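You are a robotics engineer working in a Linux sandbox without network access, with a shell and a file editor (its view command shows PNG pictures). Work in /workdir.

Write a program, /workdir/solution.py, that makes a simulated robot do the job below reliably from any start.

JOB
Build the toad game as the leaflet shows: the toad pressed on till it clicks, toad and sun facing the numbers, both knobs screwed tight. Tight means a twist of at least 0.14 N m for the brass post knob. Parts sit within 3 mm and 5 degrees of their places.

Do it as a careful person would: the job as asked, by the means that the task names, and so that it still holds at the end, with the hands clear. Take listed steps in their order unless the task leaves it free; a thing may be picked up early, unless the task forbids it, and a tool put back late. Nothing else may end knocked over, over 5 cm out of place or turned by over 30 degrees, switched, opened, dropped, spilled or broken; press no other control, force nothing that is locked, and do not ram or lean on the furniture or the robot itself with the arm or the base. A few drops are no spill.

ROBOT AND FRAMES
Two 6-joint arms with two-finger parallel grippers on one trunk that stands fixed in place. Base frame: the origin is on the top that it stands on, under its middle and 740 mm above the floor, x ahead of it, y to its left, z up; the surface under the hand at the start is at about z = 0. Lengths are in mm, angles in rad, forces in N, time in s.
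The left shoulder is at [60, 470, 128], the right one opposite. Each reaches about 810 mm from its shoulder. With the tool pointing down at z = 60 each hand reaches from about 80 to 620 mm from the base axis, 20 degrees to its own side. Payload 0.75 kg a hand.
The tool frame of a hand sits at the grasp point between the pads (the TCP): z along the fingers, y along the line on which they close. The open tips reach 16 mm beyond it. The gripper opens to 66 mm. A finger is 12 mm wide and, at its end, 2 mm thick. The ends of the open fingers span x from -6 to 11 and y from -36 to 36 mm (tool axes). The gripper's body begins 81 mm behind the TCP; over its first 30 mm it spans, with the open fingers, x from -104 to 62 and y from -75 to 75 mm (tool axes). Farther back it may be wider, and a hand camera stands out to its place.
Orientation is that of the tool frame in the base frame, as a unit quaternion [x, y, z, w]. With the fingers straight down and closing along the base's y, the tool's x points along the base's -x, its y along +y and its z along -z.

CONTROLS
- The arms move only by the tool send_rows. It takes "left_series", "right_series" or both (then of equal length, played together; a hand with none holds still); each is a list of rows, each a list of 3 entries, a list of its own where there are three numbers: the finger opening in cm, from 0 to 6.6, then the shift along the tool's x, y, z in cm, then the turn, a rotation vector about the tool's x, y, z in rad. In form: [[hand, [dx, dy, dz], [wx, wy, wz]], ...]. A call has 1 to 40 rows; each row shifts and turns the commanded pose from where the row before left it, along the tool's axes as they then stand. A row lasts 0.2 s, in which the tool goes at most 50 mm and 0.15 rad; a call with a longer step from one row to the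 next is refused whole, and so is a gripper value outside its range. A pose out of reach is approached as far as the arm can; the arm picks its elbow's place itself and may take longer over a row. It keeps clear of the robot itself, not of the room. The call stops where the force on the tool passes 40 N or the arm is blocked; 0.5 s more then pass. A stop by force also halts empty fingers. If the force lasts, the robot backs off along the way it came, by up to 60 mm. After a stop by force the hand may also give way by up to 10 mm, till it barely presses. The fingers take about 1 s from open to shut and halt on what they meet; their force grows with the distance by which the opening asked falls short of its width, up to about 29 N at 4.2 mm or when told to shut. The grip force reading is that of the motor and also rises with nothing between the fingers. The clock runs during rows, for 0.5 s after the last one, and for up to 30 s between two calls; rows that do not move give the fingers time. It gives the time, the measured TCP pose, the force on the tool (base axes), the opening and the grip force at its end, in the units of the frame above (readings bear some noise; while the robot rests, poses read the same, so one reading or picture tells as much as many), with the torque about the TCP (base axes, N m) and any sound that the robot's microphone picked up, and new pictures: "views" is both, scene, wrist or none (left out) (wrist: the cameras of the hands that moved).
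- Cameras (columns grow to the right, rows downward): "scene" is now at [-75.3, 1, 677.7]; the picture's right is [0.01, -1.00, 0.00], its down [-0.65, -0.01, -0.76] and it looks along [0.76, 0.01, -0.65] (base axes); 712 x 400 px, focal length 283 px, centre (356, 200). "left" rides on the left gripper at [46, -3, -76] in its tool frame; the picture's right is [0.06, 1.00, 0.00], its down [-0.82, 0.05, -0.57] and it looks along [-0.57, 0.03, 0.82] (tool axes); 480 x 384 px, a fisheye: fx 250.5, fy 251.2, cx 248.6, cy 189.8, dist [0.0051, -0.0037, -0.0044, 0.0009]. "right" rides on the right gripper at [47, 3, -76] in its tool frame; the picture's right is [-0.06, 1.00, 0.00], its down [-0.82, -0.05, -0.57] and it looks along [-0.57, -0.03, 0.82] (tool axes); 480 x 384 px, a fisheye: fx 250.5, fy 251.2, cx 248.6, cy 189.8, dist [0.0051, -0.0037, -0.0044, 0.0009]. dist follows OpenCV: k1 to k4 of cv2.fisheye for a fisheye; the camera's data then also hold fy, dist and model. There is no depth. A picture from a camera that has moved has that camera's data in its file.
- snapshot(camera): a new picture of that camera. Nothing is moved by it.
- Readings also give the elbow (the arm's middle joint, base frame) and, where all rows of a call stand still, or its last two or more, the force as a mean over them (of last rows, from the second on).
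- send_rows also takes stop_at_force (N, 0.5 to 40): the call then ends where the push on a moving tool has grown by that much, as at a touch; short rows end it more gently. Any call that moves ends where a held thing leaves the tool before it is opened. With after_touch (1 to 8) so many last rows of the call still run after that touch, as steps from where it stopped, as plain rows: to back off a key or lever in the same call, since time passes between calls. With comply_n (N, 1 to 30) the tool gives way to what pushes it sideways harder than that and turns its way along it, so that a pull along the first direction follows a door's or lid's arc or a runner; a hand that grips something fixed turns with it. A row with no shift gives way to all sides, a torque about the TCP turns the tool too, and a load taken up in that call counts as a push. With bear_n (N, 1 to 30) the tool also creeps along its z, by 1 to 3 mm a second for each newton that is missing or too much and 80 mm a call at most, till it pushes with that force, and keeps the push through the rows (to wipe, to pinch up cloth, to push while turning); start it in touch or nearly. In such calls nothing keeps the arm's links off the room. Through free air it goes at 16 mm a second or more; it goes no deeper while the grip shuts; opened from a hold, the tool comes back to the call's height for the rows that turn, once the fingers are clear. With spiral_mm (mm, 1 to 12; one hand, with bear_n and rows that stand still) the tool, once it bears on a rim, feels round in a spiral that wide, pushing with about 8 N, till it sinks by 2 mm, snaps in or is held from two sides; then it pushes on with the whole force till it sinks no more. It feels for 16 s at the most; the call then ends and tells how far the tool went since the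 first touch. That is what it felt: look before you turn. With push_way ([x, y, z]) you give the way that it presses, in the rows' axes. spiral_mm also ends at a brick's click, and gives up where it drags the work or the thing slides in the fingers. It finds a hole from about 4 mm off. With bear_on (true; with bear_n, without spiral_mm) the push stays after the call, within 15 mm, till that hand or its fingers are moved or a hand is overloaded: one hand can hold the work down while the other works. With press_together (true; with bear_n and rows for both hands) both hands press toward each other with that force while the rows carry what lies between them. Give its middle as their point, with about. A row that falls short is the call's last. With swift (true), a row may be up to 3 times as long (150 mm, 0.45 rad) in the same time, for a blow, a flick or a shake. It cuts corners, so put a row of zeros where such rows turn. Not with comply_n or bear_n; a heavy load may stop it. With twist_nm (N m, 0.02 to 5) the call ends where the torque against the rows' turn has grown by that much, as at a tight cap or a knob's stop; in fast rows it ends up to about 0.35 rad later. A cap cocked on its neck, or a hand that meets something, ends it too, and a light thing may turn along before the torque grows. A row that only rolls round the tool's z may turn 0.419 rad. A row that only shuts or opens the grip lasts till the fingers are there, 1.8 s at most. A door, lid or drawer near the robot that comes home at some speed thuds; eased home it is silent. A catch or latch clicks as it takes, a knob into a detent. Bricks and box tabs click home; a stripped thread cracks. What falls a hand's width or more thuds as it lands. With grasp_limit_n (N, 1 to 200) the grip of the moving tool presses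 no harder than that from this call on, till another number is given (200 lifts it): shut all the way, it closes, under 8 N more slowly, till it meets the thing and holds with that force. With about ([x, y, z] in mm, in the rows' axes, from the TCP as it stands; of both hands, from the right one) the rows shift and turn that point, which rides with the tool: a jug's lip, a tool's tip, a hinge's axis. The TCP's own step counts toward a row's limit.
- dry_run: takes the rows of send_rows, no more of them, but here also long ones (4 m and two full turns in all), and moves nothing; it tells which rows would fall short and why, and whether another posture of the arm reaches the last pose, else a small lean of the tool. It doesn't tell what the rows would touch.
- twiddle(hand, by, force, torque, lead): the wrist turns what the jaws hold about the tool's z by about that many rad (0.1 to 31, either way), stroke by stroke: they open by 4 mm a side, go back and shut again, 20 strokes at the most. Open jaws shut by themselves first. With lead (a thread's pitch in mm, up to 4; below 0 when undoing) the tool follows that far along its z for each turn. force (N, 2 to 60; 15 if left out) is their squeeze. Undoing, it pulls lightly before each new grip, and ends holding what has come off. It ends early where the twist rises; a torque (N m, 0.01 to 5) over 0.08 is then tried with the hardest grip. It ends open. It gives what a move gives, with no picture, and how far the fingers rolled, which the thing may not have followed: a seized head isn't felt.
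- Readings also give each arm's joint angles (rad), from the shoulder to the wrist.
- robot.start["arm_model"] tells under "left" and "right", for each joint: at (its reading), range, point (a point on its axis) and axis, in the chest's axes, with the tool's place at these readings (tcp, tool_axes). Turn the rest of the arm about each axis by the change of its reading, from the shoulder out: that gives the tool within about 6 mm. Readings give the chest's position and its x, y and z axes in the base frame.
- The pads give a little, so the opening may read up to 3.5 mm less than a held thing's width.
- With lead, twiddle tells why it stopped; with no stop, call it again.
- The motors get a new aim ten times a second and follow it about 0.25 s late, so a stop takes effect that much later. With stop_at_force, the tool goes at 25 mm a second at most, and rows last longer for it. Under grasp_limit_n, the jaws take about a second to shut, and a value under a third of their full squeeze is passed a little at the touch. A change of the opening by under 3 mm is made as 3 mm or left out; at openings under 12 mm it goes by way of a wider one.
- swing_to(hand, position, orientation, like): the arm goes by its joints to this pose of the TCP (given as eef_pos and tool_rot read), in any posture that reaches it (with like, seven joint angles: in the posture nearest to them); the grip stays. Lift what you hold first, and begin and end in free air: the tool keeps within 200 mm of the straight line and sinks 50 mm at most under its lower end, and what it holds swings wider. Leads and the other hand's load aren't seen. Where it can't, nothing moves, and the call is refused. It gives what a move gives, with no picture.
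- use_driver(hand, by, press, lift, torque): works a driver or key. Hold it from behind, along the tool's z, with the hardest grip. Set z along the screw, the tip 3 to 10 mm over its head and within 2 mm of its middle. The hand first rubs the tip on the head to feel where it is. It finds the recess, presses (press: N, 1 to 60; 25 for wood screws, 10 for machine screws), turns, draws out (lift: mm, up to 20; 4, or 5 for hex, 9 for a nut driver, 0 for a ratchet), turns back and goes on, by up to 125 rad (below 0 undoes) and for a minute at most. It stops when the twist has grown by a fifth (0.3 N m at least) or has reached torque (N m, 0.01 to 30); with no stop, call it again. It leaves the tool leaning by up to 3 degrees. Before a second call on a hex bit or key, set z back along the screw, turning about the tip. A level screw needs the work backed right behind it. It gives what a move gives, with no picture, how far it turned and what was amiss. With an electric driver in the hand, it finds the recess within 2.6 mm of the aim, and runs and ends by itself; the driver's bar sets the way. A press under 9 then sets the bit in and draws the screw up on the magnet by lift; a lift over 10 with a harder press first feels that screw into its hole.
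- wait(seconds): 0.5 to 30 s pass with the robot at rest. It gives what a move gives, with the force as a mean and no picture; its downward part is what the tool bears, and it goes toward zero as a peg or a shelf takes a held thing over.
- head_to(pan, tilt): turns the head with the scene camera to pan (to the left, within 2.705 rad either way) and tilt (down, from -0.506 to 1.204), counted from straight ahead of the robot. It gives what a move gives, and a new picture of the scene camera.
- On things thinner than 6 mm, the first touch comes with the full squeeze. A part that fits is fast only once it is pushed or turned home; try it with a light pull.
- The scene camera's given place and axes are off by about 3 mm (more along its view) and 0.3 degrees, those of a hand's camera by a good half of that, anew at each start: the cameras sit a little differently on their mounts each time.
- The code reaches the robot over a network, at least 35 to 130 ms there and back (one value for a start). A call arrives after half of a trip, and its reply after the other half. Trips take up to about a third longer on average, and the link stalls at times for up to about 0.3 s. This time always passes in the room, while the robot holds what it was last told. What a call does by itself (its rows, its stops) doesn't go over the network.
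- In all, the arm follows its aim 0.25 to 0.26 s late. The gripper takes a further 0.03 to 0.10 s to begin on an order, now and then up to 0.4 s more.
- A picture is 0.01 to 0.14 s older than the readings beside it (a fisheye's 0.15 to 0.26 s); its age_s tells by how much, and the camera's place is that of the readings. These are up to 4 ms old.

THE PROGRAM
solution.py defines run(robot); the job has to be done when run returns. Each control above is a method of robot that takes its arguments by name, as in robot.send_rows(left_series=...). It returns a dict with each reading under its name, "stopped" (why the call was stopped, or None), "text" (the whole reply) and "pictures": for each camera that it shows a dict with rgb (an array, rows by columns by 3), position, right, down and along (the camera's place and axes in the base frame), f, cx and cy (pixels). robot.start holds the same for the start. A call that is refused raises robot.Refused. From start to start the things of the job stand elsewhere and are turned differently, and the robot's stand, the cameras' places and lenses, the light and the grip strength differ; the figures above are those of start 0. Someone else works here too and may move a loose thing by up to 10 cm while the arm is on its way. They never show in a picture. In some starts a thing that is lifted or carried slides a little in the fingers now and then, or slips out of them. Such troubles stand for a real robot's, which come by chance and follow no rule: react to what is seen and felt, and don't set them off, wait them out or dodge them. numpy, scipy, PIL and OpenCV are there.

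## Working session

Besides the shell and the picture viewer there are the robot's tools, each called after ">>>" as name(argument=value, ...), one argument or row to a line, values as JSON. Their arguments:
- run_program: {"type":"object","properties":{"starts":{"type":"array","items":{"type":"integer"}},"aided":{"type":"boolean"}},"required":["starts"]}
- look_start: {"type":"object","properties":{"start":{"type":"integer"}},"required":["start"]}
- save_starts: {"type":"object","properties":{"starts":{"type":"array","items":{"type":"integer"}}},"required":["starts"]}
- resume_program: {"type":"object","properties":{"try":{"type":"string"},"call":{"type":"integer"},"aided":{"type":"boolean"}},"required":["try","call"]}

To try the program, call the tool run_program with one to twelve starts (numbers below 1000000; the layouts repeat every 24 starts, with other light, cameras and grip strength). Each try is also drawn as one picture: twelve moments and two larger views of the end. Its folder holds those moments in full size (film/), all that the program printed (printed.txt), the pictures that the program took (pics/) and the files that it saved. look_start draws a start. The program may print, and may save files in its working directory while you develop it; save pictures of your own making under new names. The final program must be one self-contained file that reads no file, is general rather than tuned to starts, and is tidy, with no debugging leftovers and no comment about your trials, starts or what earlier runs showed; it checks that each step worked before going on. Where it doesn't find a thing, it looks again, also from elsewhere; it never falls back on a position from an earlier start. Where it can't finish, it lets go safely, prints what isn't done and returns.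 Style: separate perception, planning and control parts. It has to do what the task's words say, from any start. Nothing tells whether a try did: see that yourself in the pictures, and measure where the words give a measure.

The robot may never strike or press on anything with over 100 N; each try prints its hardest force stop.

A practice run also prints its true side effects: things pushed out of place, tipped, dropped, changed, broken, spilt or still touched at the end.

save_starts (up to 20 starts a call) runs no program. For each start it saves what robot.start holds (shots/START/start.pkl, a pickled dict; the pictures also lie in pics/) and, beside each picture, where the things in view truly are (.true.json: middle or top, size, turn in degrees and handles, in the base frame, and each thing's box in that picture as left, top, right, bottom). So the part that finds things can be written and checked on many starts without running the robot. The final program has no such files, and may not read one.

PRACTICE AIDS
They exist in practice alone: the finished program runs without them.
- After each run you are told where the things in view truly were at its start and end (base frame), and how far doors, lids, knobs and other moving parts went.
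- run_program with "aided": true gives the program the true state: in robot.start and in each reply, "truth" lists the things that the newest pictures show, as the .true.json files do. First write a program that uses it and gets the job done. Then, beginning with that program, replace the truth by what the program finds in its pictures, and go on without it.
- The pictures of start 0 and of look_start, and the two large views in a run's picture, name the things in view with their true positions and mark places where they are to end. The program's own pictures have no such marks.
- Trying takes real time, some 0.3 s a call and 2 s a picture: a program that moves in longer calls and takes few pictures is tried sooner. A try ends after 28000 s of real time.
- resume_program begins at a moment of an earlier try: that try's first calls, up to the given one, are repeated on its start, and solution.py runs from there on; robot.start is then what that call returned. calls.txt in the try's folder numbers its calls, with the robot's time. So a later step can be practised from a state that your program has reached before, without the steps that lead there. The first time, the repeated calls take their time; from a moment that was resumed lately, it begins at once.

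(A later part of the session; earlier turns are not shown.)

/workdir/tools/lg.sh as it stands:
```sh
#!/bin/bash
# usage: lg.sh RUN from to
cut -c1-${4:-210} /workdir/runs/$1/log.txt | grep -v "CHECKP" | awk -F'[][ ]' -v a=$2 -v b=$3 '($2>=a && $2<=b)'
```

View /workdir/runs/062_start282/film.png

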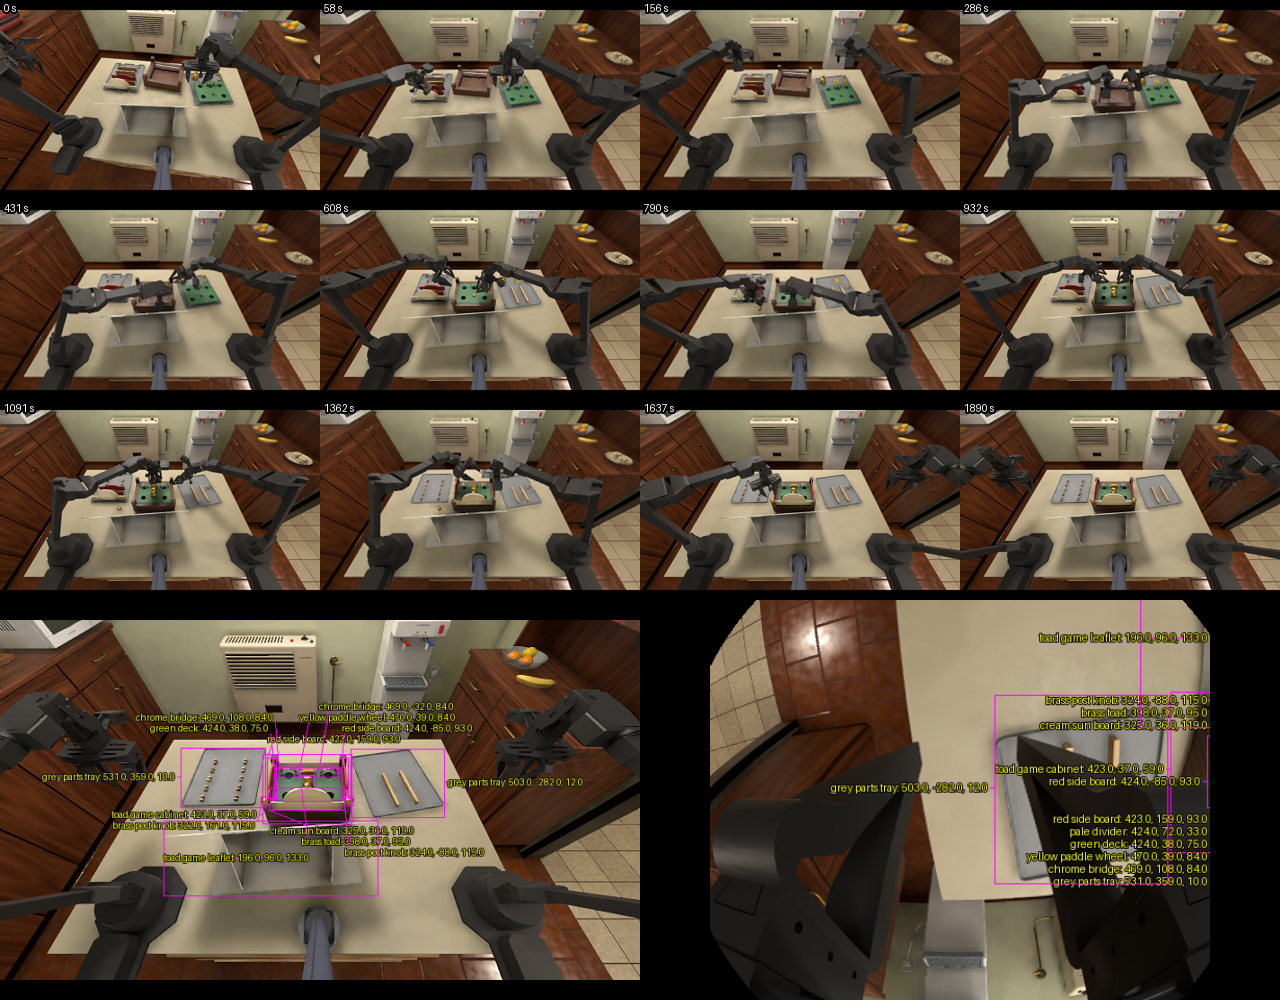

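```bash
cd /workdir && cat src/h_station.py; cat tools/build.py
```

```text
# =============================================================================
# CONTROL: the arms and cameras
# =============================================================================
class Arm:
    """One arm: its readings, what is believed of its true pose, and what it holds.

    The true pose follows from the read joint angles, their constant errors, and a drift that holds
    near the posture in which it was last seen. Postures are true joint angles.
    """
    # In rad: for each 100 mm of the hand's lever about a joint, and the least friction.
    SAG, DRAG, FRICTION = 1e-3 * np.array([(0, 4.1, 2.0, 9.0, 4.0, 0), (0, 2.6, 2.0, 0, 0, 0), (2.6, 4.0, 3.0, 2.0, 2.2, 2.5)])
    DRIFT_MM, DRIFT_DEG, DRIFT_REACH, DRIFT_SHARED = 2.0, 0.5, 350.0, 45.0

    def __init__(self, side, start):
        self.side = side
        self.linkage = Linkage(np.add(start["chest position"], start["arm_model"][side]["point"][1]))
        self.errors = [Link(np.eye(4)) for _ in JOINT_AXES]
        self.picture, self.commanded, self.adrift = Picture(start["pictures"][side]), self.reported(start), True
        self.nominal_mount = inv(self.commanded) @ self.picture.reported
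        self.mount, self.drift = Link(self.nominal_mount), Link(np.eye(4))
        self.bias, self.ways = np.zeros(6), np.zeros(6)
        self.read, self.drift_origin, self.anchor = np.zeros(6), np.zeros(6), (np.zeros(6), np.eye(4))
        self.asked, self.load, self.tare, self._blinds = OPEN, None, np.eye(4), {}
        self.note(start)
        self.sight_fingers()

    def sight_fingers(self):
        """Finds the camera's true place on the hand from the fingers' edges in its picture."""
        fingers = Item(Shape(finger_solids(self.opening), 1.5), [])
        matches = fit([(View(self.picture, [self.mount], [fingers]), fingers)], {self.mount: (2.5, 0.2)}, (11, 8, 5.6, *COARSE_FIT))
        self.mount.set(self.mount.T if support(matches) > 0.55 else self.nominal_mount)

    def reported(self, reply):
        return pose(Rotation.from_quat(reply[self.side + "_tool_rot"]).as_matrix(), reply[self.side + "_eef_pos"])

    def note(self, reply):
        self.opening, self.force = reply[self.side + "_grip_width"], np.array(reply[self.side + "_force"])
        self.reading = self.reported(reply)
        self.twist = -self.reading[:3, 2] @ reply[self.side + "_ft_torque"]
        self.note_pose(self.reading @ self.tare)

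    def note_picture(self, picture):
        """The camera's place is given more finely than the tool's, so later readings are counted from it."""
        self.tare = inv(self.reading) @ picture.reported @ inv(self.nominal_mount)
        self.note_pose(self.reading @ self.tare)

    def note_pose(self, T):
        read = self.linkage.joints(T, limited=False)
        if joint_distance(read, self.read) < 0.15:
            return
        drift, self.read = self.drift_at(read + self.offsets), read
        if joint_distance(self.posture, self.drift_origin) > self.DRIFT_SHARED:
            self.drift, self.drift_origin = Link(drift), self.posture
        joints = [Link(length @ turn(axis, angle)) for length, axis, angle in zip(self.linkage.lengths, JOINT_AXES, self.linkage.signs * read)]
        self.chain = [*itertools.chain(*zip(joints, self.errors)), Link(shift(z=HAND)), self.drift]

    @property
    def offsets(self):
        return self.linkage.signs * [rotvec(link.T) @ axis for link, axis in zip(self.errors, JOINT_AXES)]

    @property
    def posture(self):
        return self.read + self.offsets

    @property
    def T(self):
        return chain_pose(self.chain)

    def _kept(self, posture):
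        return math.exp(-(joint_distance(posture, self.anchor[0]) / self.DRIFT_REACH) ** 2)

    def drift_at(self, posture):
        if self.drift.covariance.any():
            self.anchor = (self.posture, self.drift.T)
        return blend(np.eye(4), self.anchor[1], self._kept(posture))

    @property
    def free(self):
        doubt = math.sqrt(1 - 0.85 * self._kept(self.posture) ** 2) if not self.drift.covariance.any() else 1.0
        return {self.drift: (self.DRIFT_MM * doubt, self.DRIFT_DEG * doubt)}

    def posture_for(self, T):
        """The posture that brings the tool truly to a pose."""
        rough = self.linkage.joints(T, limited=False)
        return self.linkage.joints(T @ inv(self.drift_at(rough)), limited=False)

    def miss(self, T):
        """How far the pads are from where a pose of the tool has them; or the foot of a load, whose height counts less."""
        if self.load is None:
            return max(norm(apply(self.T, PAD) - apply(T, PAD)), 60 * gap_between(self.T, T)[1])
        marks = apply(self.load.in_hand, self.load.shape.marks)
        return np.abs((apply(self.T, marks) - apply(T, marks)) * (1, 1, 0.35)).max()

    def figure(self, without=()):
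        opening = max(self.opening, self.asked)
        if self.load is None or self.load in without:
            return Figure(self.linkage, opening)
        return Figure(self.linkage, opening, self.load.shape, self.load.in_hand)

    def items(self):
        hand = hand_shape(2 * round(self.opening / 2))
        return [Item(UPPER_ARM_SHAPE, self.chain[:4]), Item(FOREARM_SHAPE, self.chain[:6]), Item(hand, self.chain)]

    def blind(self):
        """Where the fingers stand in the picture of the hand's camera."""
        key = round(self.opening)
        if key not in self._blinds:
            fingers = Item(Shape(finger_solids(key), 8.0), [])
            depth = View(self.picture, [self.mount]).depth_map([fingers], step=2)
            self._blinds[key] = cv2.dilate(np.isfinite(depth).astype(np.uint8), np.ones((9, 9), np.uint8))
        return self._blinds[key]

    def lags(self, postures):
        """How far gravity draws each joint beyond its command, and how far friction holds it back."""
        frames = self.linkage.frames(postures)
        hand = frames[5][..., :3, 3] + 70 * frames[5][..., :3, 2]
        levers = self.linkage.signs * np.stack([np.sum(np.cross(EZ, hand - T[..., :3, 3]) * (T[..., :3, :3] @ axis), axis=-1)
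                                                for T, axis in zip(frames, JOINT_AXES)], axis=-1) / 100
        return self.SAG * levers + self.bias, np.maximum(self.DRAG * np.abs(levers), self.FRICTION)

    @property
    def slack(self):
        """The joint angles to command so that the arm stays where it is without strain."""
        return self.read - self.lags(self.read)[0]

    def commands(self, postures):
        """The poses to command so that the joints, which lag by their friction, pass through these postures."""
        lag = self.read - self.linkage.joints(self.commanded, limited=False)
        rest, self.ways, course = self.read, np.zeros(6), []
        for goal, sag, friction in zip(postures - self.offsets, *self.lags(postures)):
            moving = np.abs(goal - rest) * JOINT_WEIGHT > 0.15
            self.ways = np.where(moving, np.sign(goal - rest), self.ways)
            lag = np.where(moving, sag - self.ways * friction, lag)
            rest = np.where(moving, goal, rest)
            course.append(rest - lag)
        return self.linkage.tool(np.array(course))

    def learn(self, goal):
        """Corrects the joints' lags by how far a free move has missed its goal."""
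        self.bias = self.bias + 0.25 * np.clip(self.posture - goal, -0.012, 0.012) * np.abs(self.ways)

    def unlearn(self):
        """Keeps only so much of that correction as holds in any posture."""
        self.bias = np.clip(self.bias, -0.006, 0.006)


def eased(effort):
    """The shares of a move that are done after each row, for a move that would take so many rows at full pace."""
    count = max(1, math.floor(effort))
    while True:
        k = np.arange(count)
        speeds = np.minimum(1, np.minimum(k + 1, count - k) / 3)
        if speeds.sum() >= effort:
            return np.cumsum(speeds) / speeds.sum()
        count += 1


class Station:
    """The robot: it plays motions and takes views."""
    MM_PER_RAD, CALM_S, BLOCKED_MM = 290.0, 0.5, 4.0

    def __init__(self, robot, scene):
        self.robot, self.scene = robot, scene
        self.arms = [Arm(side, robot.start) for side in ("left", "right")]
        self.head, self.whites, self.swaying, self.sounds = Link(np.eye(4)), {}, False, ""

    def order(self, control, **arguments):
        """Calls a control of the robot and notes its readings."""
        try:
            reply = getattr(self.robot, control)(**arguments)
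        except self.robot.Refused as refusal:
            raise Trouble(f"the robot refused {control}: {refusal}") from None
        self.swaying = True
        self.sounds += "".join(line for line in reply["text"].splitlines() if line.startswith("heard"))
        for arm in self.arms:
            arm.note(reply)
        return reply

    def check_loads(self):
        """Notices when the fingers have lost what they held."""
        for arm in self.arms:
            thing = arm.load
            if thing is not None and thing.held and thing.carrier.arm is arm and arm.opening < 0.4 * thing.carrier.width:
                self.scene.forget(thing)
                arm.load = None
                raise Trouble(f"the {thing.kind} slipped out of the {arm.side} hand")

    def look(self, arm=None):
        """A view through a hand's camera, or through the scene camera."""
        camera = "scene" if arm is None else arm.side
        if self.swaying or any(other.load for other in self.arms):
            self.order("wait", seconds=self.CALM_S)
            self.swaying = False
            self.check_loads()
        picture = Picture(self.robot.snapshot(camera=camera)["pictures"][camera])
        if arm is not None:
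            arm.note_picture(picture)
        items = [thing.as_now() for thing in self.scene.things]
        items += [item for other in self.arms if other is not arm for item in other.items()]
        if arm is None:
            view = View(picture, [Link(picture.reported), Link(self.head.T)], items)
            view.free = {view.chain[1]: (1.0, 0.1)}
        else:
            view = View(picture, arm.chain + [arm.mount], items, arm.blind(), arm.free)
            if not arm.drift.covariance.any():
                self.scene.align(view, arm.drift)
        picture.white = self.whites.get(camera, picture.white)
        self.scene.balance(view)
        self.whites[camera] = picture.white
        return view

    def play(self, courses, **options):
        """Commands the arms through poses, one a row if they are near enough; returns why they stopped short, if they did."""
        def steps(arm, poses):
            return np.round([step_between(A, B) for A, B in zip([arm.commanded, *poses], poses)], 9)

        def rows_needed(step):
            return int(max(norm(step[:3]) / 49, norm(step[3:]) / (0.147 if step[:5].any() else 0.415))) + 1

        counts = np.max([[rows_needed(step) for step in steps(arm, course)] for arm, course in courses.items()], axis=0)
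        series = {arm: steps(arm, [blend(A, B, (k + 1) / count) for A, B, count in zip([arm.commanded, *course], course, counts)
                                   for k in range(count)]) for arm, course in courses.items()}
        for first in range(0, counts.sum(), 40):
            rows = {arm.side + "_series": [[arm.asked / 10, (step[:3] / 10).tolist(), step[3:].tolist()] for step in rows[first:first + 40]]
                    for arm, rows in series.items()}
            reply = self.order("send_rows", **rows, **options)
            if reply["stopped"]:
                break
        for arm, course in courses.items():
            arm.commanded, arm.adrift = (arm.reported(reply), True) if reply["stopped"] else (course[-1], arm.adrift)
        self.check_loads()
        return reply["stopped"]

    def roll(self, arm, angle, pace, **options):
        """Turns a hand about its own axis, at a pace in rad a row; returns why it stopped short, if it did."""
        angles = np.linspace(0, angle, math.ceil(abs(angle) / pace) + 1)[1:]
        return self.play({arm: arm.commanded @ turn(EZ, angles)}, **options)

    def swing(self, arm, T):
        """Commands an arm by its joints to a near pose, which it follows more exactly than a row."""
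        like = np.insert(arm.linkage.joints(T, limited=False), 2, 0)
        reply = self.order("swing_to", hand=arm.side, position=T[:3, 3].tolist(), like=like.tolist(),
                           orientation=Rotation.from_matrix(T[:3, :3]).as_quat().tolist())
        arm.commanded, arm.adrift = (arm.reported(reply), True) if reply["stopped"] else (T, False)
        return reply["stopped"]

    def creep(self, courses):
        """Like play, but one pose after the other by the joints, as far as the robot allows that."""
        for arm, course in courses.items():
            for T in course:
                try:
                    stopped = self.swing(arm, T)
                except Trouble:
                    stopped = self.play({arm: [T]})
                self.check_loads()
                if stopped:
                    return stopped
        return None

    def recentre(self, arm):
        """Makes the commanded pose known again, at one in which the arm stays without strain."""
        arm.adrift = False
        self.swing(arm, arm.linkage.tool(arm.slack))

    def follow(self, paths, pace=32.0, free=True, exact=False):
        """Moves the arms along closely spaced postures, at a pace in mm a row; returns why they stopped short."""
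        efforts = []
        for arm, path in paths.items():
            tools = arm.linkage.tool(path)
            angles = Rotation.from_matrix((inv(tools[:-1]) @ tools[1:])[:, :3, :3]).magnitude()
            efforts += [np.linalg.norm(np.diff(tools[:, :3, 3], axis=0), axis=1), angles * self.MM_PER_RAD]
        marks = np.r_[0, np.cumsum(np.max(efforts, axis=0) + 1e-6)] / pace
        times = eased(marks[-1]) * marks[-1]
        courses = {arm: arm.commands(np.array([np.interp(times, marks, joint) for joint in path.T]).T) for arm, path in paths.items()}
        stopped = self.creep(courses) if exact else self.play(courses)
        for arm, path in paths.items() if free and not stopped else ():
            arm.learn(path[-1])
        return stopped

    def line(self, arm, T):
        """Postures along which the tool goes straight from where it is to a pose."""
        distance, angle = gap_between(arm.T, T)
        start, goal = arm.linkage.tool(arm.posture), arm.linkage.tool(arm.posture_for(T))
        shares = np.linspace(0, 1, 2 + int(max(distance, angle * self.MM_PER_RAD) / 5))
        return arm.linkage.joints(np.array([blend(start, goal, share) for share in shares]), limited=False)

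    def settle(self, arm, T, tolerance, tries):
        """Brings the tool straight to a pose, and corrects till it is there; returns by how much it misses."""
        for _ in range(tries):
            if arm.miss(T) < tolerance:
                break
            if self.follow({arm: self.line(arm, T)}, pace=16.0, exact=gap_between(arm.T, T)[0] < 7):
                raise Trouble(f"the {arm.side} hand met something")
        if arm.miss(T) > self.BLOCKED_MM:
            arm.unlearn()
        return arm.miss(T)

    def relax(self, arm):
        """Takes the strain off a hand that presses on something, without moving it."""
        if arm.adrift:
            self.recentre(arm)
        else:
            self.play({arm: [arm.linkage.tool(arm.slack)]})

    def bear(self, arm, force, rows=10, **options):
        """Pushes straight down with a force."""
        self.play({arm: [arm.commanded] * rows}, bear_n=force, push_way=(-arm.T[2, :3]).tolist(), **options)
        arm.adrift = True

    def set_fingers(self, arms, opening):
        for arm in arms:
            arm.asked = opening
        self.play({arm: [arm.commanded] for arm in arms})
import sys,glob
src='\n\n'.join(open(f).read().strip('\n')+'\n' for f in sorted(glob.glob('/workdir/src/*.py')))
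if len(sys.argv)>1:
    src+='\n\n'+open('/workdir/tools/hook.py').read()+'\n\n'+open('/workdir/tools/%s.py'%sys.argv[1]).read()
open('/workdir/solution.py','w').write(src); compile(src,'solution.py','exec'); print(src.count('\n'),'lines')
```

```bash
cd /workdir && cat src/d_scene.py
```

```text
# How far a fit may move a thing: mm along and degrees about its own axes.
FLAT = ((30, 30, 0.02), (0.01, 0.01, 15))
SETTLED = ((2.5, 2.5, 0.02), (0.01, 0.01, 1.5))
STEADY = ((1.2, 1.2, 0.02), (0.01, 0.01, 0.45))
SEATED = ((0.5, 0.5, 0.15), (0.15, 0.15, 0.25))
THREADED = ((0.15, 0.15, 1.5), 0.02)
RESTING, LEANING, FAST = (4.0, 5.0), (2.5, 2.0), (0.02, 0.02)
FURNITURE = ("cabinet", "board tray", "deck tray")
SMALL = ("toad", "wheel", "bridge", "knob")
# Ranges of x and y: the table, and where each small thing is looked for first.
TABLE = np.array([(120.0, 760.0), (-600.0, 600.0)])
HAUNTS = {"bridge": ((500, 740), (130, 520)), **dict.fromkeys(("toad", "wheel", "knob"), ((420, 720), (-550, -110)))}


@functools.cache
def lies_of(kind, fallen):
    """The poses in which a thing may lie on a spot: upright, or in any way."""
    shape = SHAPES[kind]
    stances = turns(EX, 15, -90, 90) if kind in RACKS else np.eye(4) if kind == "deck" else shape.stances()
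    stances = stances if fallen or kind == "bridge" else np.eye(4)
    yaws = np.eye(4) if kind == "knob" and not fallen else turns(EZ, 10 if kind in SMALL else 5)
    return combos(slide(EZ, (0, DECK_REST_Z - TRAY_Z) if kind == "deck" else 0), shape.laid(combos(yaws, stances)))


class Grip:
    """What carries a held thing: the pads of a hand, between which it may slide and turn a little; a board only in their plane."""

    def __init__(self, arm):
        self.arm, self.link, self.width, self.troubles = arm, Link(shift(*PAD)), arm.opening, 0
        self.play = ((2.5, 0.5, 2.5), (1.2, 4.0, 1.2))

    def square_up(self, thing):
        """Lays a board that is pinched by its faces flat against the pads."""
        T = shift(*-PAD) @ thing.in_hand
        if thing.kind in RACKS and abs(T[1, 1]) > 0.9:
            T = pose(rotation(np.cross(T[:3, 1] * np.sign(T[1, 1]), EY))) @ T
            self.link.set(shift(*PAD))
            thing.link.set(moved(T, -T[1, 3] * EY))
            self.play = ((2.5, 0.8, 2.5), (0.3, 4.0, 0.3))

    def renew(self):
        """From now on the thing may sit otherwise in the fingers than earlier views show it."""
        self.link = copy.copy(self.link)

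    @property
    def chain(self):
        return self.arm.chain + [self.link]

    @property
    def free(self):
        return {self.link: self.play, **self.arm.free}


class Thing:
    """A thing of the job; its link leads from what carries it: the base, another thing or a grip."""

    def __init__(self, kind, T=np.eye(4), carrier=None):
        self.kind, self.shape = kind, SHAPES[kind]
        self.link, self.carrier, self.failed_grasps = Link(T), carrier, []
        self.looseness = STEADY if kind == "cabinet" else SETTLED

    @property
    def chain(self):
        return ([] if self.carrier is None else self.carrier.chain) + [self.link]

    @property
    def T(self):
        return chain_pose(self.chain)

    @property
    def middle(self):
        return apply(self.T, self.shape.centre)

    @property
    def free(self):
        return {self.link: self.looseness, **({} if self.carrier is None else self.carrier.free)}

    @property
    def held(self):
        return isinstance(self.carrier, Grip)

    @property
    def in_hand(self):
        """The pose of a held thing in the tool's frame."""
        return self.carrier.link.T @ self.link.T

    def as_now(self):
        """The thing as a picture shows it: if it is held, a twin that stays behind when the arm moves on."""
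        if not self.held:
            return self
        twin = copy.copy(self)
        twin.carrier = copy.copy(self.carrier)
        twin.carrier.arm = copy.copy(self.carrier.arm)
        return twin

    def put(self, T):
        self.link.set(inv(chain_pose(self.chain[:-1])) @ T)

    def stand_for(self, T):
        """Takes such a side of a symmetric thing for its top that a pose meant for it is upright; returns that pose."""
        S = min(self.shape.symmetries, key=lambda S: round(tilt_of(T @ S), 3))
        self.put(self.T @ S)
        return T @ S

    def pass_to(self, carrier, looseness):
        T, self.carrier, self.looseness = self.T, carrier, looseness
        self.put(T)

    def pin(self, spot):
        """Takes the thing as built in on a spot."""
        self.carrier, self.looseness = spot.base, SEATED
        self.put(spot.T)
        self.link.pinned = True


class Spot:
    """A pose for a thing, which goes along with the thing that it is on."""

    def __init__(self, base, T):
        self.base, self.place = base, T if base is None else inv(base.T) @ T

    @property
    def T(self):
        return self.place if self.base is None else self.base.T @ self.place

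    def tool(self, thing, height, aside=np.zeros(3)):
        """The tool's pose that has a held thing at a height over this pose."""
        return moved(self.T @ shift(*aside), height * EZ) @ inv(thing.in_hand)

    def misses(self, thing):
        """Where a thing's marks are, counted from where they should be."""
        marks = thing.shape.marks
        return min((apply(inv(self.T) @ thing.T @ S, marks) - marks for S in thing.shape.symmetries), key=norm)

    def seats(self, thing):
        """Whether a thing sits here; the toad and a knob do so before they are made fast."""
        return bool(np.all(np.abs(self.misses(thing)) < {"knob": (6, 6, 12), "toad": (3.5, 3.5, 4.5)}.get(thing.kind, (3.5, 3.5, 3))))


def merit(evidence):
    edges, colours = evidence
    return edges + 0.6 * colours


def grid_poses(xs, ys, step):
    return combos(slide(EX, span(*xs, step)), slide(EY, span(*ys, step)))


class Scene:
    """What is known of the things on the table."""

    def __init__(self):
        self.things = []

    def all(self, *kinds):
        return [thing for thing in self.things if thing.kind in kinds]

    def one(self, kind):
        return self.all(kind)[0]

    def forget(self, thing):
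        """Takes a thing as lost; its pose stays that at which it was last."""
        thing.pass_to(None, RESTING)
        self.things = [other for other in self.things if other is not thing]

    def balance(self, view):
        """Takes the colour of the bare table as the picture's white, if enough of it shows."""
        points = grid_poses((100, 690), (-560, 560), 16)[:, :3, 3] + 0.5 * EZ
        colours = lookup(view.picture.rgb, view.pixels(points[view.in_sight(points)])).astype(float) + 2
        red, blue = np.log(colours[:, 0] / colours[:, 1]), np.log(colours[:, 2] / colours[:, 1])
        colours = colours[(np.abs(red - 0.11) < 0.14) & (np.abs(blue + 0.22) < 0.14) & (colours[:, 1] > 80)]
        if len(colours) >= 25:
            view.picture.white = np.median(colours / colours[:, 1:2], axis=0) * np.percentile(colours[:, 1], 60)

    @staticmethod
    def evidence(views, thing):
        """How well the views bear out a thing's pose: the shares of its edges and of its colours."""
        matches = [EdgeMatch(view, thing) for view in views]
        for match in matches:
            match.seek(2)
        shares, areas = np.transpose([view.colour_share(thing) for view in views])
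        plain = thing.kind in ("leaflet", "board tray", "deck tray")
        bore = np.sign(sum(view.bore_shows(thing) for view in views)) if thing.kind == "knob" else 0
        return support(matches), 1.0 if plain else shares @ areas / (areas.sum() + 5) * (1 + 0.7 * bore)

    def locate(self, thing, views, poses, looseness=FLAT, keep=4, least_shown=0.0, **options):
        """Puts a thing at the best of many poses (base frame) at which enough of it shows; returns the evidence for it."""
        for view in views:
            view.items = view.others(thing) + [thing.as_now()]
        trials = []
        for T in best_poses(views, thing, poses, keep, **options):
            thing.put(T)
            fit([(view, thing) for view in views], {thing.link: looseness}, COARSE_FIT[1:])
            thing.link.accept(looseness)
            shown = not least_shown or any(view.share_shown(thing) > least_shown for view in views)
            alone = all(norm(other.middle - thing.middle) > 12 for other in self.all(thing.kind) if other is not thing)
            trials.append((self.evidence(views, thing) if shown and alone else (0, 0), thing.link.home))
        evidence, T = max(trials, key=lambda trial: merit(trial[0]))
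        thing.link.set(T)
        return evidence

    def find_in_hand(self, thing, views):
        """Finds a thing that may have slid or turned in the fingers: a little, by much, or also out of their plane."""
        start = thing.link.T
        trials = [(self.evidence(views, thing)[0] + 0.08, start)]
        for mm, deg, step, twist in ((12, 30, 3, 0), (30, 90, 3, 0), (9, 30, 6, 42))[:2 + (thing.kind in SMALL)]:
            spins = turns(EZ, 7 * deg / 30, -deg, deg) if thing.kind == "toad" and not twist else np.eye(4)
            slides = combos(slide(EX, span(-mm, mm, 3)), slide(EZ, span(-mm, mm, 3)), turns(EY, step, -deg, deg),
                            turns(EX, 7, -twist, twist), turns(EZ, 14, -twist, twist))
            edges, _ = self.locate(thing, views, combos(chain_pose(thing.carrier.chain), slides, start, spins), (1.5, 2.0))
            trials.append((edges, thing.link.T))
            if max(trial[0] for trial in trials) > 0.66:
                break
        best = max(trials, key=lambda trial: trial[0])[1]
        thing.link.set(best)
        if best is not start:
            thing.carrier.square_up(thing)

    def find_close_by(self, thing, views):
        """Finds a small thing that may lie a little otherwise than thought, or on another of its sides."""
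        shape, middle, start = thing.shape, thing.middle, thing.T
        near = combos(grid_poses((-15, 15), (-15, 15), 3), start, shift(*shape.centre), turns(EZ, 6, -18, 18), shift(*-shape.centre))
        spots = combos(grid_poses((-18, 18), (-18, 18), 3), shift(*middle[:2], self.ground(middle[None])[0][0]))
        trials = [(merit(self.evidence(views, thing)) + 0.04, start)]
        trials.append((merit(self.locate(thing, views, near, RESTING)), thing.T))
        for stance in shape.stances():
            poses = combos(spots, shape.laid(combos(turns(EZ, 10), stance)))
            trials.append((merit(self.locate(thing, views, poses, RESTING, keep=2, least_shown=0.45)) - 0.04, thing.T))
        best = max(trials, key=lambda trial: trial[0])[1]
        thing.put(best)
        if best is not start:
            self.set_down(thing)

    def find_near(self, thing, view):
        """Finds a large thing again that may have been moved: a little, or else by much; returns whether it was found."""
        start = thing.T
        for mm, deg, step in ((30, 15, 6), (130, 70, 8)):
            if self.locate(thing, [view], combos(start, grid_poses((-mm, mm), (-mm, mm), step), turns(EZ, step / 2, -deg, deg)))[0] > 0.55:
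                return True
        thing.put(start)
        return False

    def ground(self, points):
        """The height of the flat surface that lies on top at each point, and the thing that it belongs to."""
        heights, owners = np.zeros(len(points)), np.full(len(points), None)
        for thing in self.all(*FURNITURE, "deck"):
            local, slab = apply(inv(thing.T), points), thing.shape.solids[0].corners
            top = thing.T[2, 3] + slab[:, 2].max()
            over = np.all(np.abs(local[:, :2]) < slab[:, :2].max(0), axis=1) & (heights < top) & (not thing.held)
            heights[over], owners[over] = top, thing
        return heights, owners

    def spots(self, xs, ys, step):
        """Points of the ground within a rectangle on which nothing known stands, and the leaflet does not lie."""
        points = grid_poses(xs, ys, step)[:, :3, 3]
        points[:, 2] = self.ground(points)[0]
        for thing in self.things:
            height, room = (0, 18) if thing.kind == "leaflet" else (9, 2)
            points = points[thing.shape.depth(apply(inv(thing.T), points + height * EZ)) > room]
        return points

    def perches(self, thing):
        """Poses off the ground in which a lost thing may be: about where it was last, or in or on its places."""
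        step, centre = next(step for step in STEPS if step.kind == thing.kind), thing.shape.centre
        seeds = np.vstack([thing.T[None], combos(self.one(step.base).T, step.places, slide(EZ, span(0, step.lips[0], 4)))])
        return combos(grid_poses((-12, 12), (-12, 12), 6), seeds, shift(*centre), turns(EX, 8, -24, 24), turns(EY, 6, -18, 18),
                      turns(EZ, 6, -12, 12), shift(*-centre))

    def search(self, thing, views, spots, fallen):
        """Looks for a thing at many spots, in each way that it may lie; if it is found, it joins the scene."""
        colour = collections.Counter(thing.shape.skin_colour).most_common(1)[0][0]
        middles, hints, last = spots + min(thing.shape.centre[2], 12) * EZ, np.zeros(len(spots)), thing.T
        for view in views:
            near = cv2.dilate(view.picture.colour_map(colour), np.ones((25, 25) if thing.kind == "bridge" else (7, 7), np.uint8))
            hints += lookup(near, view.pixels(middles)) * view.in_sight(middles)
        lies = lies_of(thing.kind, fallen)
        spots = spots[np.argsort(-hints)[:min(np.sum(hints > 0.4), 600000 // len(lies))]]
        searches = [(combos([pose(position=spot) for spot in spots], lies), dict(keep=20, cell=60))][:len(spots)]
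        trials = []
        for poses, options in searches + ([(self.perches(thing), dict(keep=8))] if fallen else []):
            edges, colours = self.locate(thing, views, poses, RESTING, least_shown=0.45, **options)
            trials += [(merit((edges, colours)), thing.T)] if edges > 0.62 and colours > 0.45 else []
        thing.put(max(trials, key=lambda trial: trial[0])[1] if trials else last)
        if trials:
            if thing.kind == "bridge" or fallen and thing.kind in SMALL:
                self.find_close_by(thing, views)
            self.set_down(thing)
            self.things.append(thing)
        for view in views:
            view.items = view.others(thing) + ([thing] if trials else [])
        return bool(trials)

    def set_down(self, thing):
        """Lets a thing rest on what lies under it: quite flat, if it nearly is."""
        thing.put(min(thing.T @ thing.shape.symmetries, key=tilt_of))
        heights, owners = self.ground(thing.middle[None])
        level = tilt_of(thing.T) < 3 * DEG and abs(thing.T[2, 3] - heights[0]) < 2.5
        if level:
            thing.put(flat(*thing.T[:2, 3], yaw_of(thing.T), heights[0]))
        thing.pass_to(owners[0], SETTLED if level else LEANING)

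    def find_large_things(self, view):
        """Finds the cabinet, the deck, the trays and the leaflet in a view of the whole table."""
        def find(kind, *factors):
            thing = Thing(kind)
            edges, colours = self.locate(thing, [view], combos(*factors), keep=6)
            if edges < 0.55 or colours < 0.35:
                raise Trouble(f"the {kind} was not found")
            self.things.append(thing)
            return thing

        self.things = []
        find("cabinet", grid_poses((380, 640), (-160, 160), 9), turns(EZ, 5))
        deck = find("deck", grid_poses((360, 600), (-450, -150), 8), turns(EZ, 5), shift(z=DECK_REST_Z))
        tray = find("deck tray", deck.T, grid_poses((-12, 12), (-68, -32), 4), turns(EZ, 2, -6, 6), shift(z=-DECK_REST_Z))
        deck.pass_to(tray, SETTLED)
        find("leaflet", grid_poses((130, 260), (-220, 220), 7), turns(EZ, 3, 60, 120))
        tray = find("full board tray", grid_poses((420, 600), (180, 440), 7), turns(EZ, 4, 40, 140))
        tray.kind, tray.shape = "board tray", SHAPES["board tray"]
        boards = [Thing(kind, shift(0, y, TRAY_Z), tray) for kind, ys in RACKS.items() for y in ys]
        self.things += boards
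        view.items += boards

    @staticmethod
    def orient(view, landmark, link, reach_deg):
        """Turns a link of the view's camera, which may be off by some degrees, till a landmark fits."""
        camera, start, trials = view.T, link.T, []
        pan, roll = span(-reach_deg, reach_deg, 0.6) * DEG, span(-reach_deg, reach_deg, 1.5) * DEG
        poses = combos(camera, turn(EX, pan), turn(EY, pan), turn(EZ, roll), inv(camera) @ landmark.T)
        before = chain_pose(view.chain[:view.chain.index(link)])
        for T in best_poses([view], landmark, poses, keep=4, blur=2.2):
            link.T = inv(before) @ landmark.T @ inv(T) @ before @ start
            trials.append((support(fit([(view, landmark)], {link: (15, reach_deg)}, COARSE_FIT)), link.T))
            link.T = start
        quality, link.T = max(trials, key=lambda trial: trial[0])
        return quality

    def align(self, view, link):
        """Shifts a link of the view's camera, which may be off by a centimetre, till the thing that shows most fits, with all on it."""
        groups, extents = collections.defaultdict(list), collections.Counter()
        for _, thing in self.sightings([view]):
            if not thing.held:
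                groups[thing.chain[0]].append((view, thing))
                extents[thing.chain[0]] += view.edges(thing)[1].sum()
        if max(extents.values(), default=0) < 600:
            return
        offsets, trials = [*7 * np.eye(3), *-7 * np.eye(3), *itertools.product((4.5, -4.5), repeat=3)], []
        for link.T in [link.T, np.eye(4), *(shift(*offset) for offset in offsets)]:
            trials.append((support(fit(groups[max(extents, key=extents.get)], view.free, COARSE_FIT)) + 0.04 * (not trials), link.T))
            if trials[-1][0] > 0.83:
                break
        link.T = max(trials, key=lambda trial: trial[0])[1]

    def sightings(self, views, reach=520):
        """The pairs of a view and a thing that lies near enough before its camera."""
        pairs = []
        for view in views:
            for thing in (item for item in view.items if isinstance(item, Thing) and item.kind != "leaflet"):
                local = apply(inv(view.T), thing.middle)
                near = view.picture.lens is None or norm(local) < min(reach, 12 * thing.shape.radius)
                if near and local[2] > -thing.shape.radius:
                    pairs.append((view, thing))
        return pairs

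    def refine(self, views, spreads=FINE_FIT, loose=()):
        """Fits the cameras and the things in sight to the views; `loose` frees more links, or frees them more."""
        sightings, free = self.sightings(views), {}
        for owner in [*views, *(thing for _, thing in sightings)]:
            free.update(owner.free)
        matches = fit(sightings, {**free, **dict(loose)}, spreads)
        for _, thing in sightings:
            for link, looseness in thing.free.items():
                link.accept(looseness)
        return matches
```

```bash
cd /workdir && sed -n '1,4p;600,603p' runs/062_start285/calls.txt | cut -c1-300; grep -c . runs/062_start285/calls.txt; grep -i "click\|snap\b\|thud\|crack" runs/062_start285/calls.txt | head -5 | cut -c1-200; grep -i "heard" runs/062_*/log.txt | cut -c1-170 | head -30; du -sh runs | cut -f1; df -h /workdir | tail -1; ls runs/062_start285/pics 2>/dev/null | wc -l
```

```text
1 1.3 s head_to
2 2.4 s wait
3 2.5 s snapshot
4 6.9 s swing_to
600 873.9 s swing_to
601 875.0 s wait
602 875.1 s snapshot
603 876.3 s wait
1252
runs/062_start264/log.txt:[481 752 1113] REPLY send_rows None | ["right joints allow a turn about the tool's z of: [1.745, -4.363]", 'heard: snap']
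runs/062_start269/log.txt:[581 888 1502] REPLY send_rows None | ["left joints allow a turn about the tool's z of: [4.189, -1.92]", 'heard: snap']
runs/062_start275/log.txt:[490 700 1075] REPLY swing_to None | ['heard: snap']
runs/062_start282/log.txt:[598 856 1348] REPLY send_rows None | ["left joints allow a turn about the tool's z of: [4.363, -1.571]", 'heard: snap']
runs/062_start285/log.txt:[552 787 1241] REPLY send_rows None | ["right joints allow a turn about the tool's z of: [4.887, -1.047]", 'heard: snap']
runs/062_start286/log.txt:[509 803 1261] REPLY send_rows None | ["right joints allow a turn about the tool's z of: [1.745, -4.363]", 'heard: snap']
26G
/dev/vda        252G   27G   55G  34% /
554
```

```bash
cd /workdir && tools/lg.sh 062_start286 1040 1130 220; echo; tools/lg.sh 062_start282 1165 1200 220
```

```text
[1045 1612 2498] tighten True 0.25
[1047 1614 2501] stroke True 0.7 False
[1047 1614 2501]   true knob [376.0, 476.0, 9.0] -130.0 0 [0.0, 19.0] believed (382.8 475.9 -0.0 | -0.0 -0.0 55.3) [383. 476.   9.]
[1047 1614 2501]   true knob [323.0, -172.0, 115.0] 151.0 0 [106.0, 125.0] believed (329.4 -174.5 106.7 | 0.0 -0.0 88.6) [ 329. -175.  116.]
[1051 1616 2507] slow swing 3.3
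[1052 1620 2508] fingers 0 [24.7]
[1054 1623 2512] REPLY send_rows stopped in row 4 (right hand): the torque grew by the amount asked; the commanded pose is now the measured one | ["right joints allow a turn about the tool's z of: [4.538, -1.571]", 'stop
[1058 1626 2519] tighten True 0.26
[1060 1628 2521] stroke True 1.2 True
[1060 1628 2521]   true knob [376.0, 476.0, 9.0] -130.0 0 [0.0, 19.0] believed (382.8 475.9 -0.0 | -0.0 -0.0 55.3) [383. 476.   9.]
[1060 1628 2521]   true knob [323.0, -172.0, 115.0] 150.0 0 [106.0, 125.0] believed (329.4 -174.6 107.2 | 0.0 0.0 88.6) [ 329. -175.  116.]
[1063 1631 2523] ===== build_in knob
[1065 1632 2526] table [('cabinet', 0.96), ('deck tray', 0.95), ('leaflet', 0.73), ('board tray', 0.96)]
[1065 1632 2526] ROUTE knob left fit 2.3 pad[-3  0 12] lean0 w25 (334.5 74.3 106.0 | 0.0 0.0 -31.3) None
[1069 1639 2531] sight knob True [0.79 0.95] (382.8 474.3 0.0 | -0.0 -0.0 55.1) 
[1072 1642 2533] sight knob True [0.78 0.96] (382.9 474.5 0.0 | -0.0 -0.0 54.9) 
[1074 1644 2535] fingers 0 [26.0]
[1077 1647 2538] sight knob True [0.83 0.95] (379.7 474.8 24.0 | 0.5 -0.1 55.0) 
[1077 1647 2538] ROUTE knob left fit 1.0 pad[-3  0 10] lean0 w26 (334.5 74.3 106.0 | -0.0 0.0 -46.3) None
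[1080 1653 2548] sight knob True [0.82 0.95] (334.7 74.1 133.4 | -0.2 0.5 -46.0) 
[1087 1670 2574] in hand (3.01 -0.66 6.07 | -1.37 -30.22 0.06)
[1087 1670 2574] sight knob True [0.7  0.91] (336.6 72.1 137.4 | -2.4 -30.3 -45.4) 
[1087 1670 2574] observed 3 x -1.9..2.7 y -1.0..-0.7 z 30.1..31.4 (0.23 0.24 -0.71 | 0.50 -0.95 -0.03) [0.87 0.72]
[1087 1670 2574] PRINT Trouble: the knob sits askew in the hand.
[1090 1678 2583] table [('cabinet', 0.94), ('deck tray', 0.95), ('leaflet', 0.73), ('board tray', 0.95)]
[1090 1678 2595] ROUTE knob left hand over 59.3 pad[-4  0  5] lean31 w26 (392.3 -8.9 201.5 | -115.8 -67.7 38.5) pad[0 0 5] lean180 w25
[1095 1703 2619] in hand (-5.46 0.57 0.35 | 0.92 39.65 0.83)
[1095 1703 2619] sight knob True [0.7  1.54] (394.2 -16.8 195.0 | -38.7 -56.8 -43.6) 
[1096 1710 2626] REPLY send_rows stopped in row 14 (right hand): the arm was blocked (hand on something outside); the commanded pose is now the measured one | ["right joints allow a turn about the tool's z of: [3.665, -2
[1096 1710 2626] PRINT Trouble: the right hand met something.
[1102 1716 2634] table [('cabinet', 0.94), ('deck tray', 0.93), ('leaflet', 0.72), ('board tray', 0.96)]
[1102 1716 2635] ROUTE knob left fit 1.2 pad[-3  0  8] lean5 w26 (334.7 74.6 106.0 | -0.0 0.0 -46.5) None
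[1106 1724 2650] settle miss left 2.5 [-0.3 -0.6 -7.1] [ 4.3 -5.8  0. ] q [ 0.98  0.4   1.31 -0.03  1.37  0.16] dq [ 2. 16. -2. -1.  2.  1.] bias [-2. 13. -0. -1. -0.  1.]
[1108 1725 2656] sight knob True [0.83 0.98] (334.0 74.1 127.0 | 0.2 -3.3 -46.5) 
[1114 1744 2681] in hand (0.12 0.45 -2.84 | 0.24 -0.43 0.11)
[1114 1744 2682] sight knob True [0.7  0.95] (334.7 74.2 127.2 | 0.9 -3.9 -46.6) 
[1114 1744 2682] observed 3 x -0.4..0.2 y -0.7..-0.5 z 21.2..21.2 (-1.13 0.21 4.36 | -0.80 -8.87 0.17) [0.86 0.77]
[1115 1744 2686] slow swing 4.5
[1128 1758 2697] watch x -0.2..-0.2 y -0.5..-0.5 z 16.5..16.5 | x 0.9..1.2 y -0.6..-0.5 z 15.5..15.5 [0.51 0.93]
[1129 1758 2699] slow swing 2.0

[1165 1622 2513] slow swing 3.1
[1166 1627 2515] fingers 0 [24.4]
[1168 1629 2518] REPLY send_rows stopped in row 3 (left hand): the torque grew by the amount asked; the commanded pose is now the measured one | ["left joints allow a turn about the tool's z of: [4.538, -1.571]", 'stoppe
[1171 1631 2522] tighten True 0.35
[1173 1633 2525] stroke True 0.8 True
[1173 1633 2525]   true knob [525.0, -375.0, 14.0] 101.0 0 [5.0, 24.0] believed (594.6 -374.2 6.8 | -1.8 0.8 1.7) [ 595. -374.   16.]
[1173 1633 2525]   true knob [323.0, 162.0, 115.0] 8.0 0 [106.0, 125.0] believed (327.3 160.4 106.8 | -0.0 -0.0 105.0) [327. 160. 116.]
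[1176 1636 2527] ===== build_in knob
[1178 1637 2528] table [('cabinet', 0.91), ('deck tray', 0.96), ('leaflet', 0.85), ('board tray', 0.91)]
[1178 1637 2529] ROUTE knob right fit 2.6 pad[-1 -3 12] lean0 w25 (327.3 -88.8 106.0 | -0.0 -0.0 30.1) None
[1182 1644 2536] sight knob False [0.39 0.  ] (596.5 -400.1 16.8 | 57.5 81.0 158.5) 
[1182 1644 2536]   true knob [525.0, -375.0, 14.0] 101.0 0 [5.0, 24.0] believed (596.5 -400.1 16.8 | 57.5 81.0 158.5) [ 595. -391.   18.]
[1182 1644 2536]   true knob [323.0, 162.0, 115.0] 8.0 0 [106.0, 125.0] believed (327.3 160.3 106.0 | -0.0 0.0 105.1) [327. 160. 115.]
[1182 1644 2536] PRINT Trouble: the knob is not where it was.
[1183 1644 2538] table [('cabinet', 0.9), ('deck tray', 0.95), ('leaflet', 0.86), ('board tray', 0.92)]
[1187 1653 2547] search knob True (527.4 -377.6 6.0 | -4.7 1.7 -90.1) [0.89 0.83]
[1190 1662 2560] search knob True (527.6 -378.3 5.0 | 0.0 0.0 -77.4) [0.71 0.89]
[1190 1662 2561] ROUTE knob right fit 2.2 pad[-2 -3 12] lean0 w25 (328.0 -88.6 106.0 | -0.0 0.0 30.6) None
[1194 1679 2571] sight knob True [0.8 0.9] (527.6 -377.5 5.0 | -0.0 0.0 -77.4) 
[1197 1682 2573] sight knob True [0.8 0.9] (527.8 -377.3 5.0 | -0.0 -0.0 -77.3) 
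```

```bash
cd /workdir && ls runs/062_start286 | grep -E "^v(107[5-9]|10[89][0-9]|11[01][0-9])\.png" | tr '\n' ' '; cat /tmp/z.py; grep -n "true knob" runs/062_start286/log.txt | sed -n 1,400p | awk -F'[][]' '$2+0>1070 && $2+0<1135' | cut -c1-170 | head
```

```text
v1077.png v1080.png v1084.png v1087.png v1090.png v1095.png v1102.png v1108.png v1111.png v1114.png exec(open('/workdir/tools/mv.py').read())
run=sys.argv[1]; kind=sys.argv[2]; size=int(sys.argv[3]); s=int(sys.argv[4]); ims=[];lab=[]
for n in sys.argv[5:]:
    v=load('/workdir/runs/%s/v%03d'%(run,int(n)))
    th=[i for i in v.items if isinstance(i,Thing) and i.kind==kind]; th=[t for t in th if t.held] or th
    th=min(th,key=lambda t:norm(t.middle-v.T[:3,3]))
    its=[i for i in v.items if isinstance(i,Thing) and i.kind!='leaflet']
    ims+=[zoom(v,th,size,s,lines=False),zoom(v,th,size,s,items=its)]; lab+=[n,'%.0f mm'%norm(th.middle-v.T[:3,3])]
montage(ims,4,labels=lab)
```

```bash
cd /workdir && python3 /tmp/z.py 062_start286 knob 80 4 1080 1084 1087 1095 1111 1114 && ls -la view/a.png
```

```text
-rw-r--r-- 1 agent agent 1273579 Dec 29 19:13 view/a.png
```

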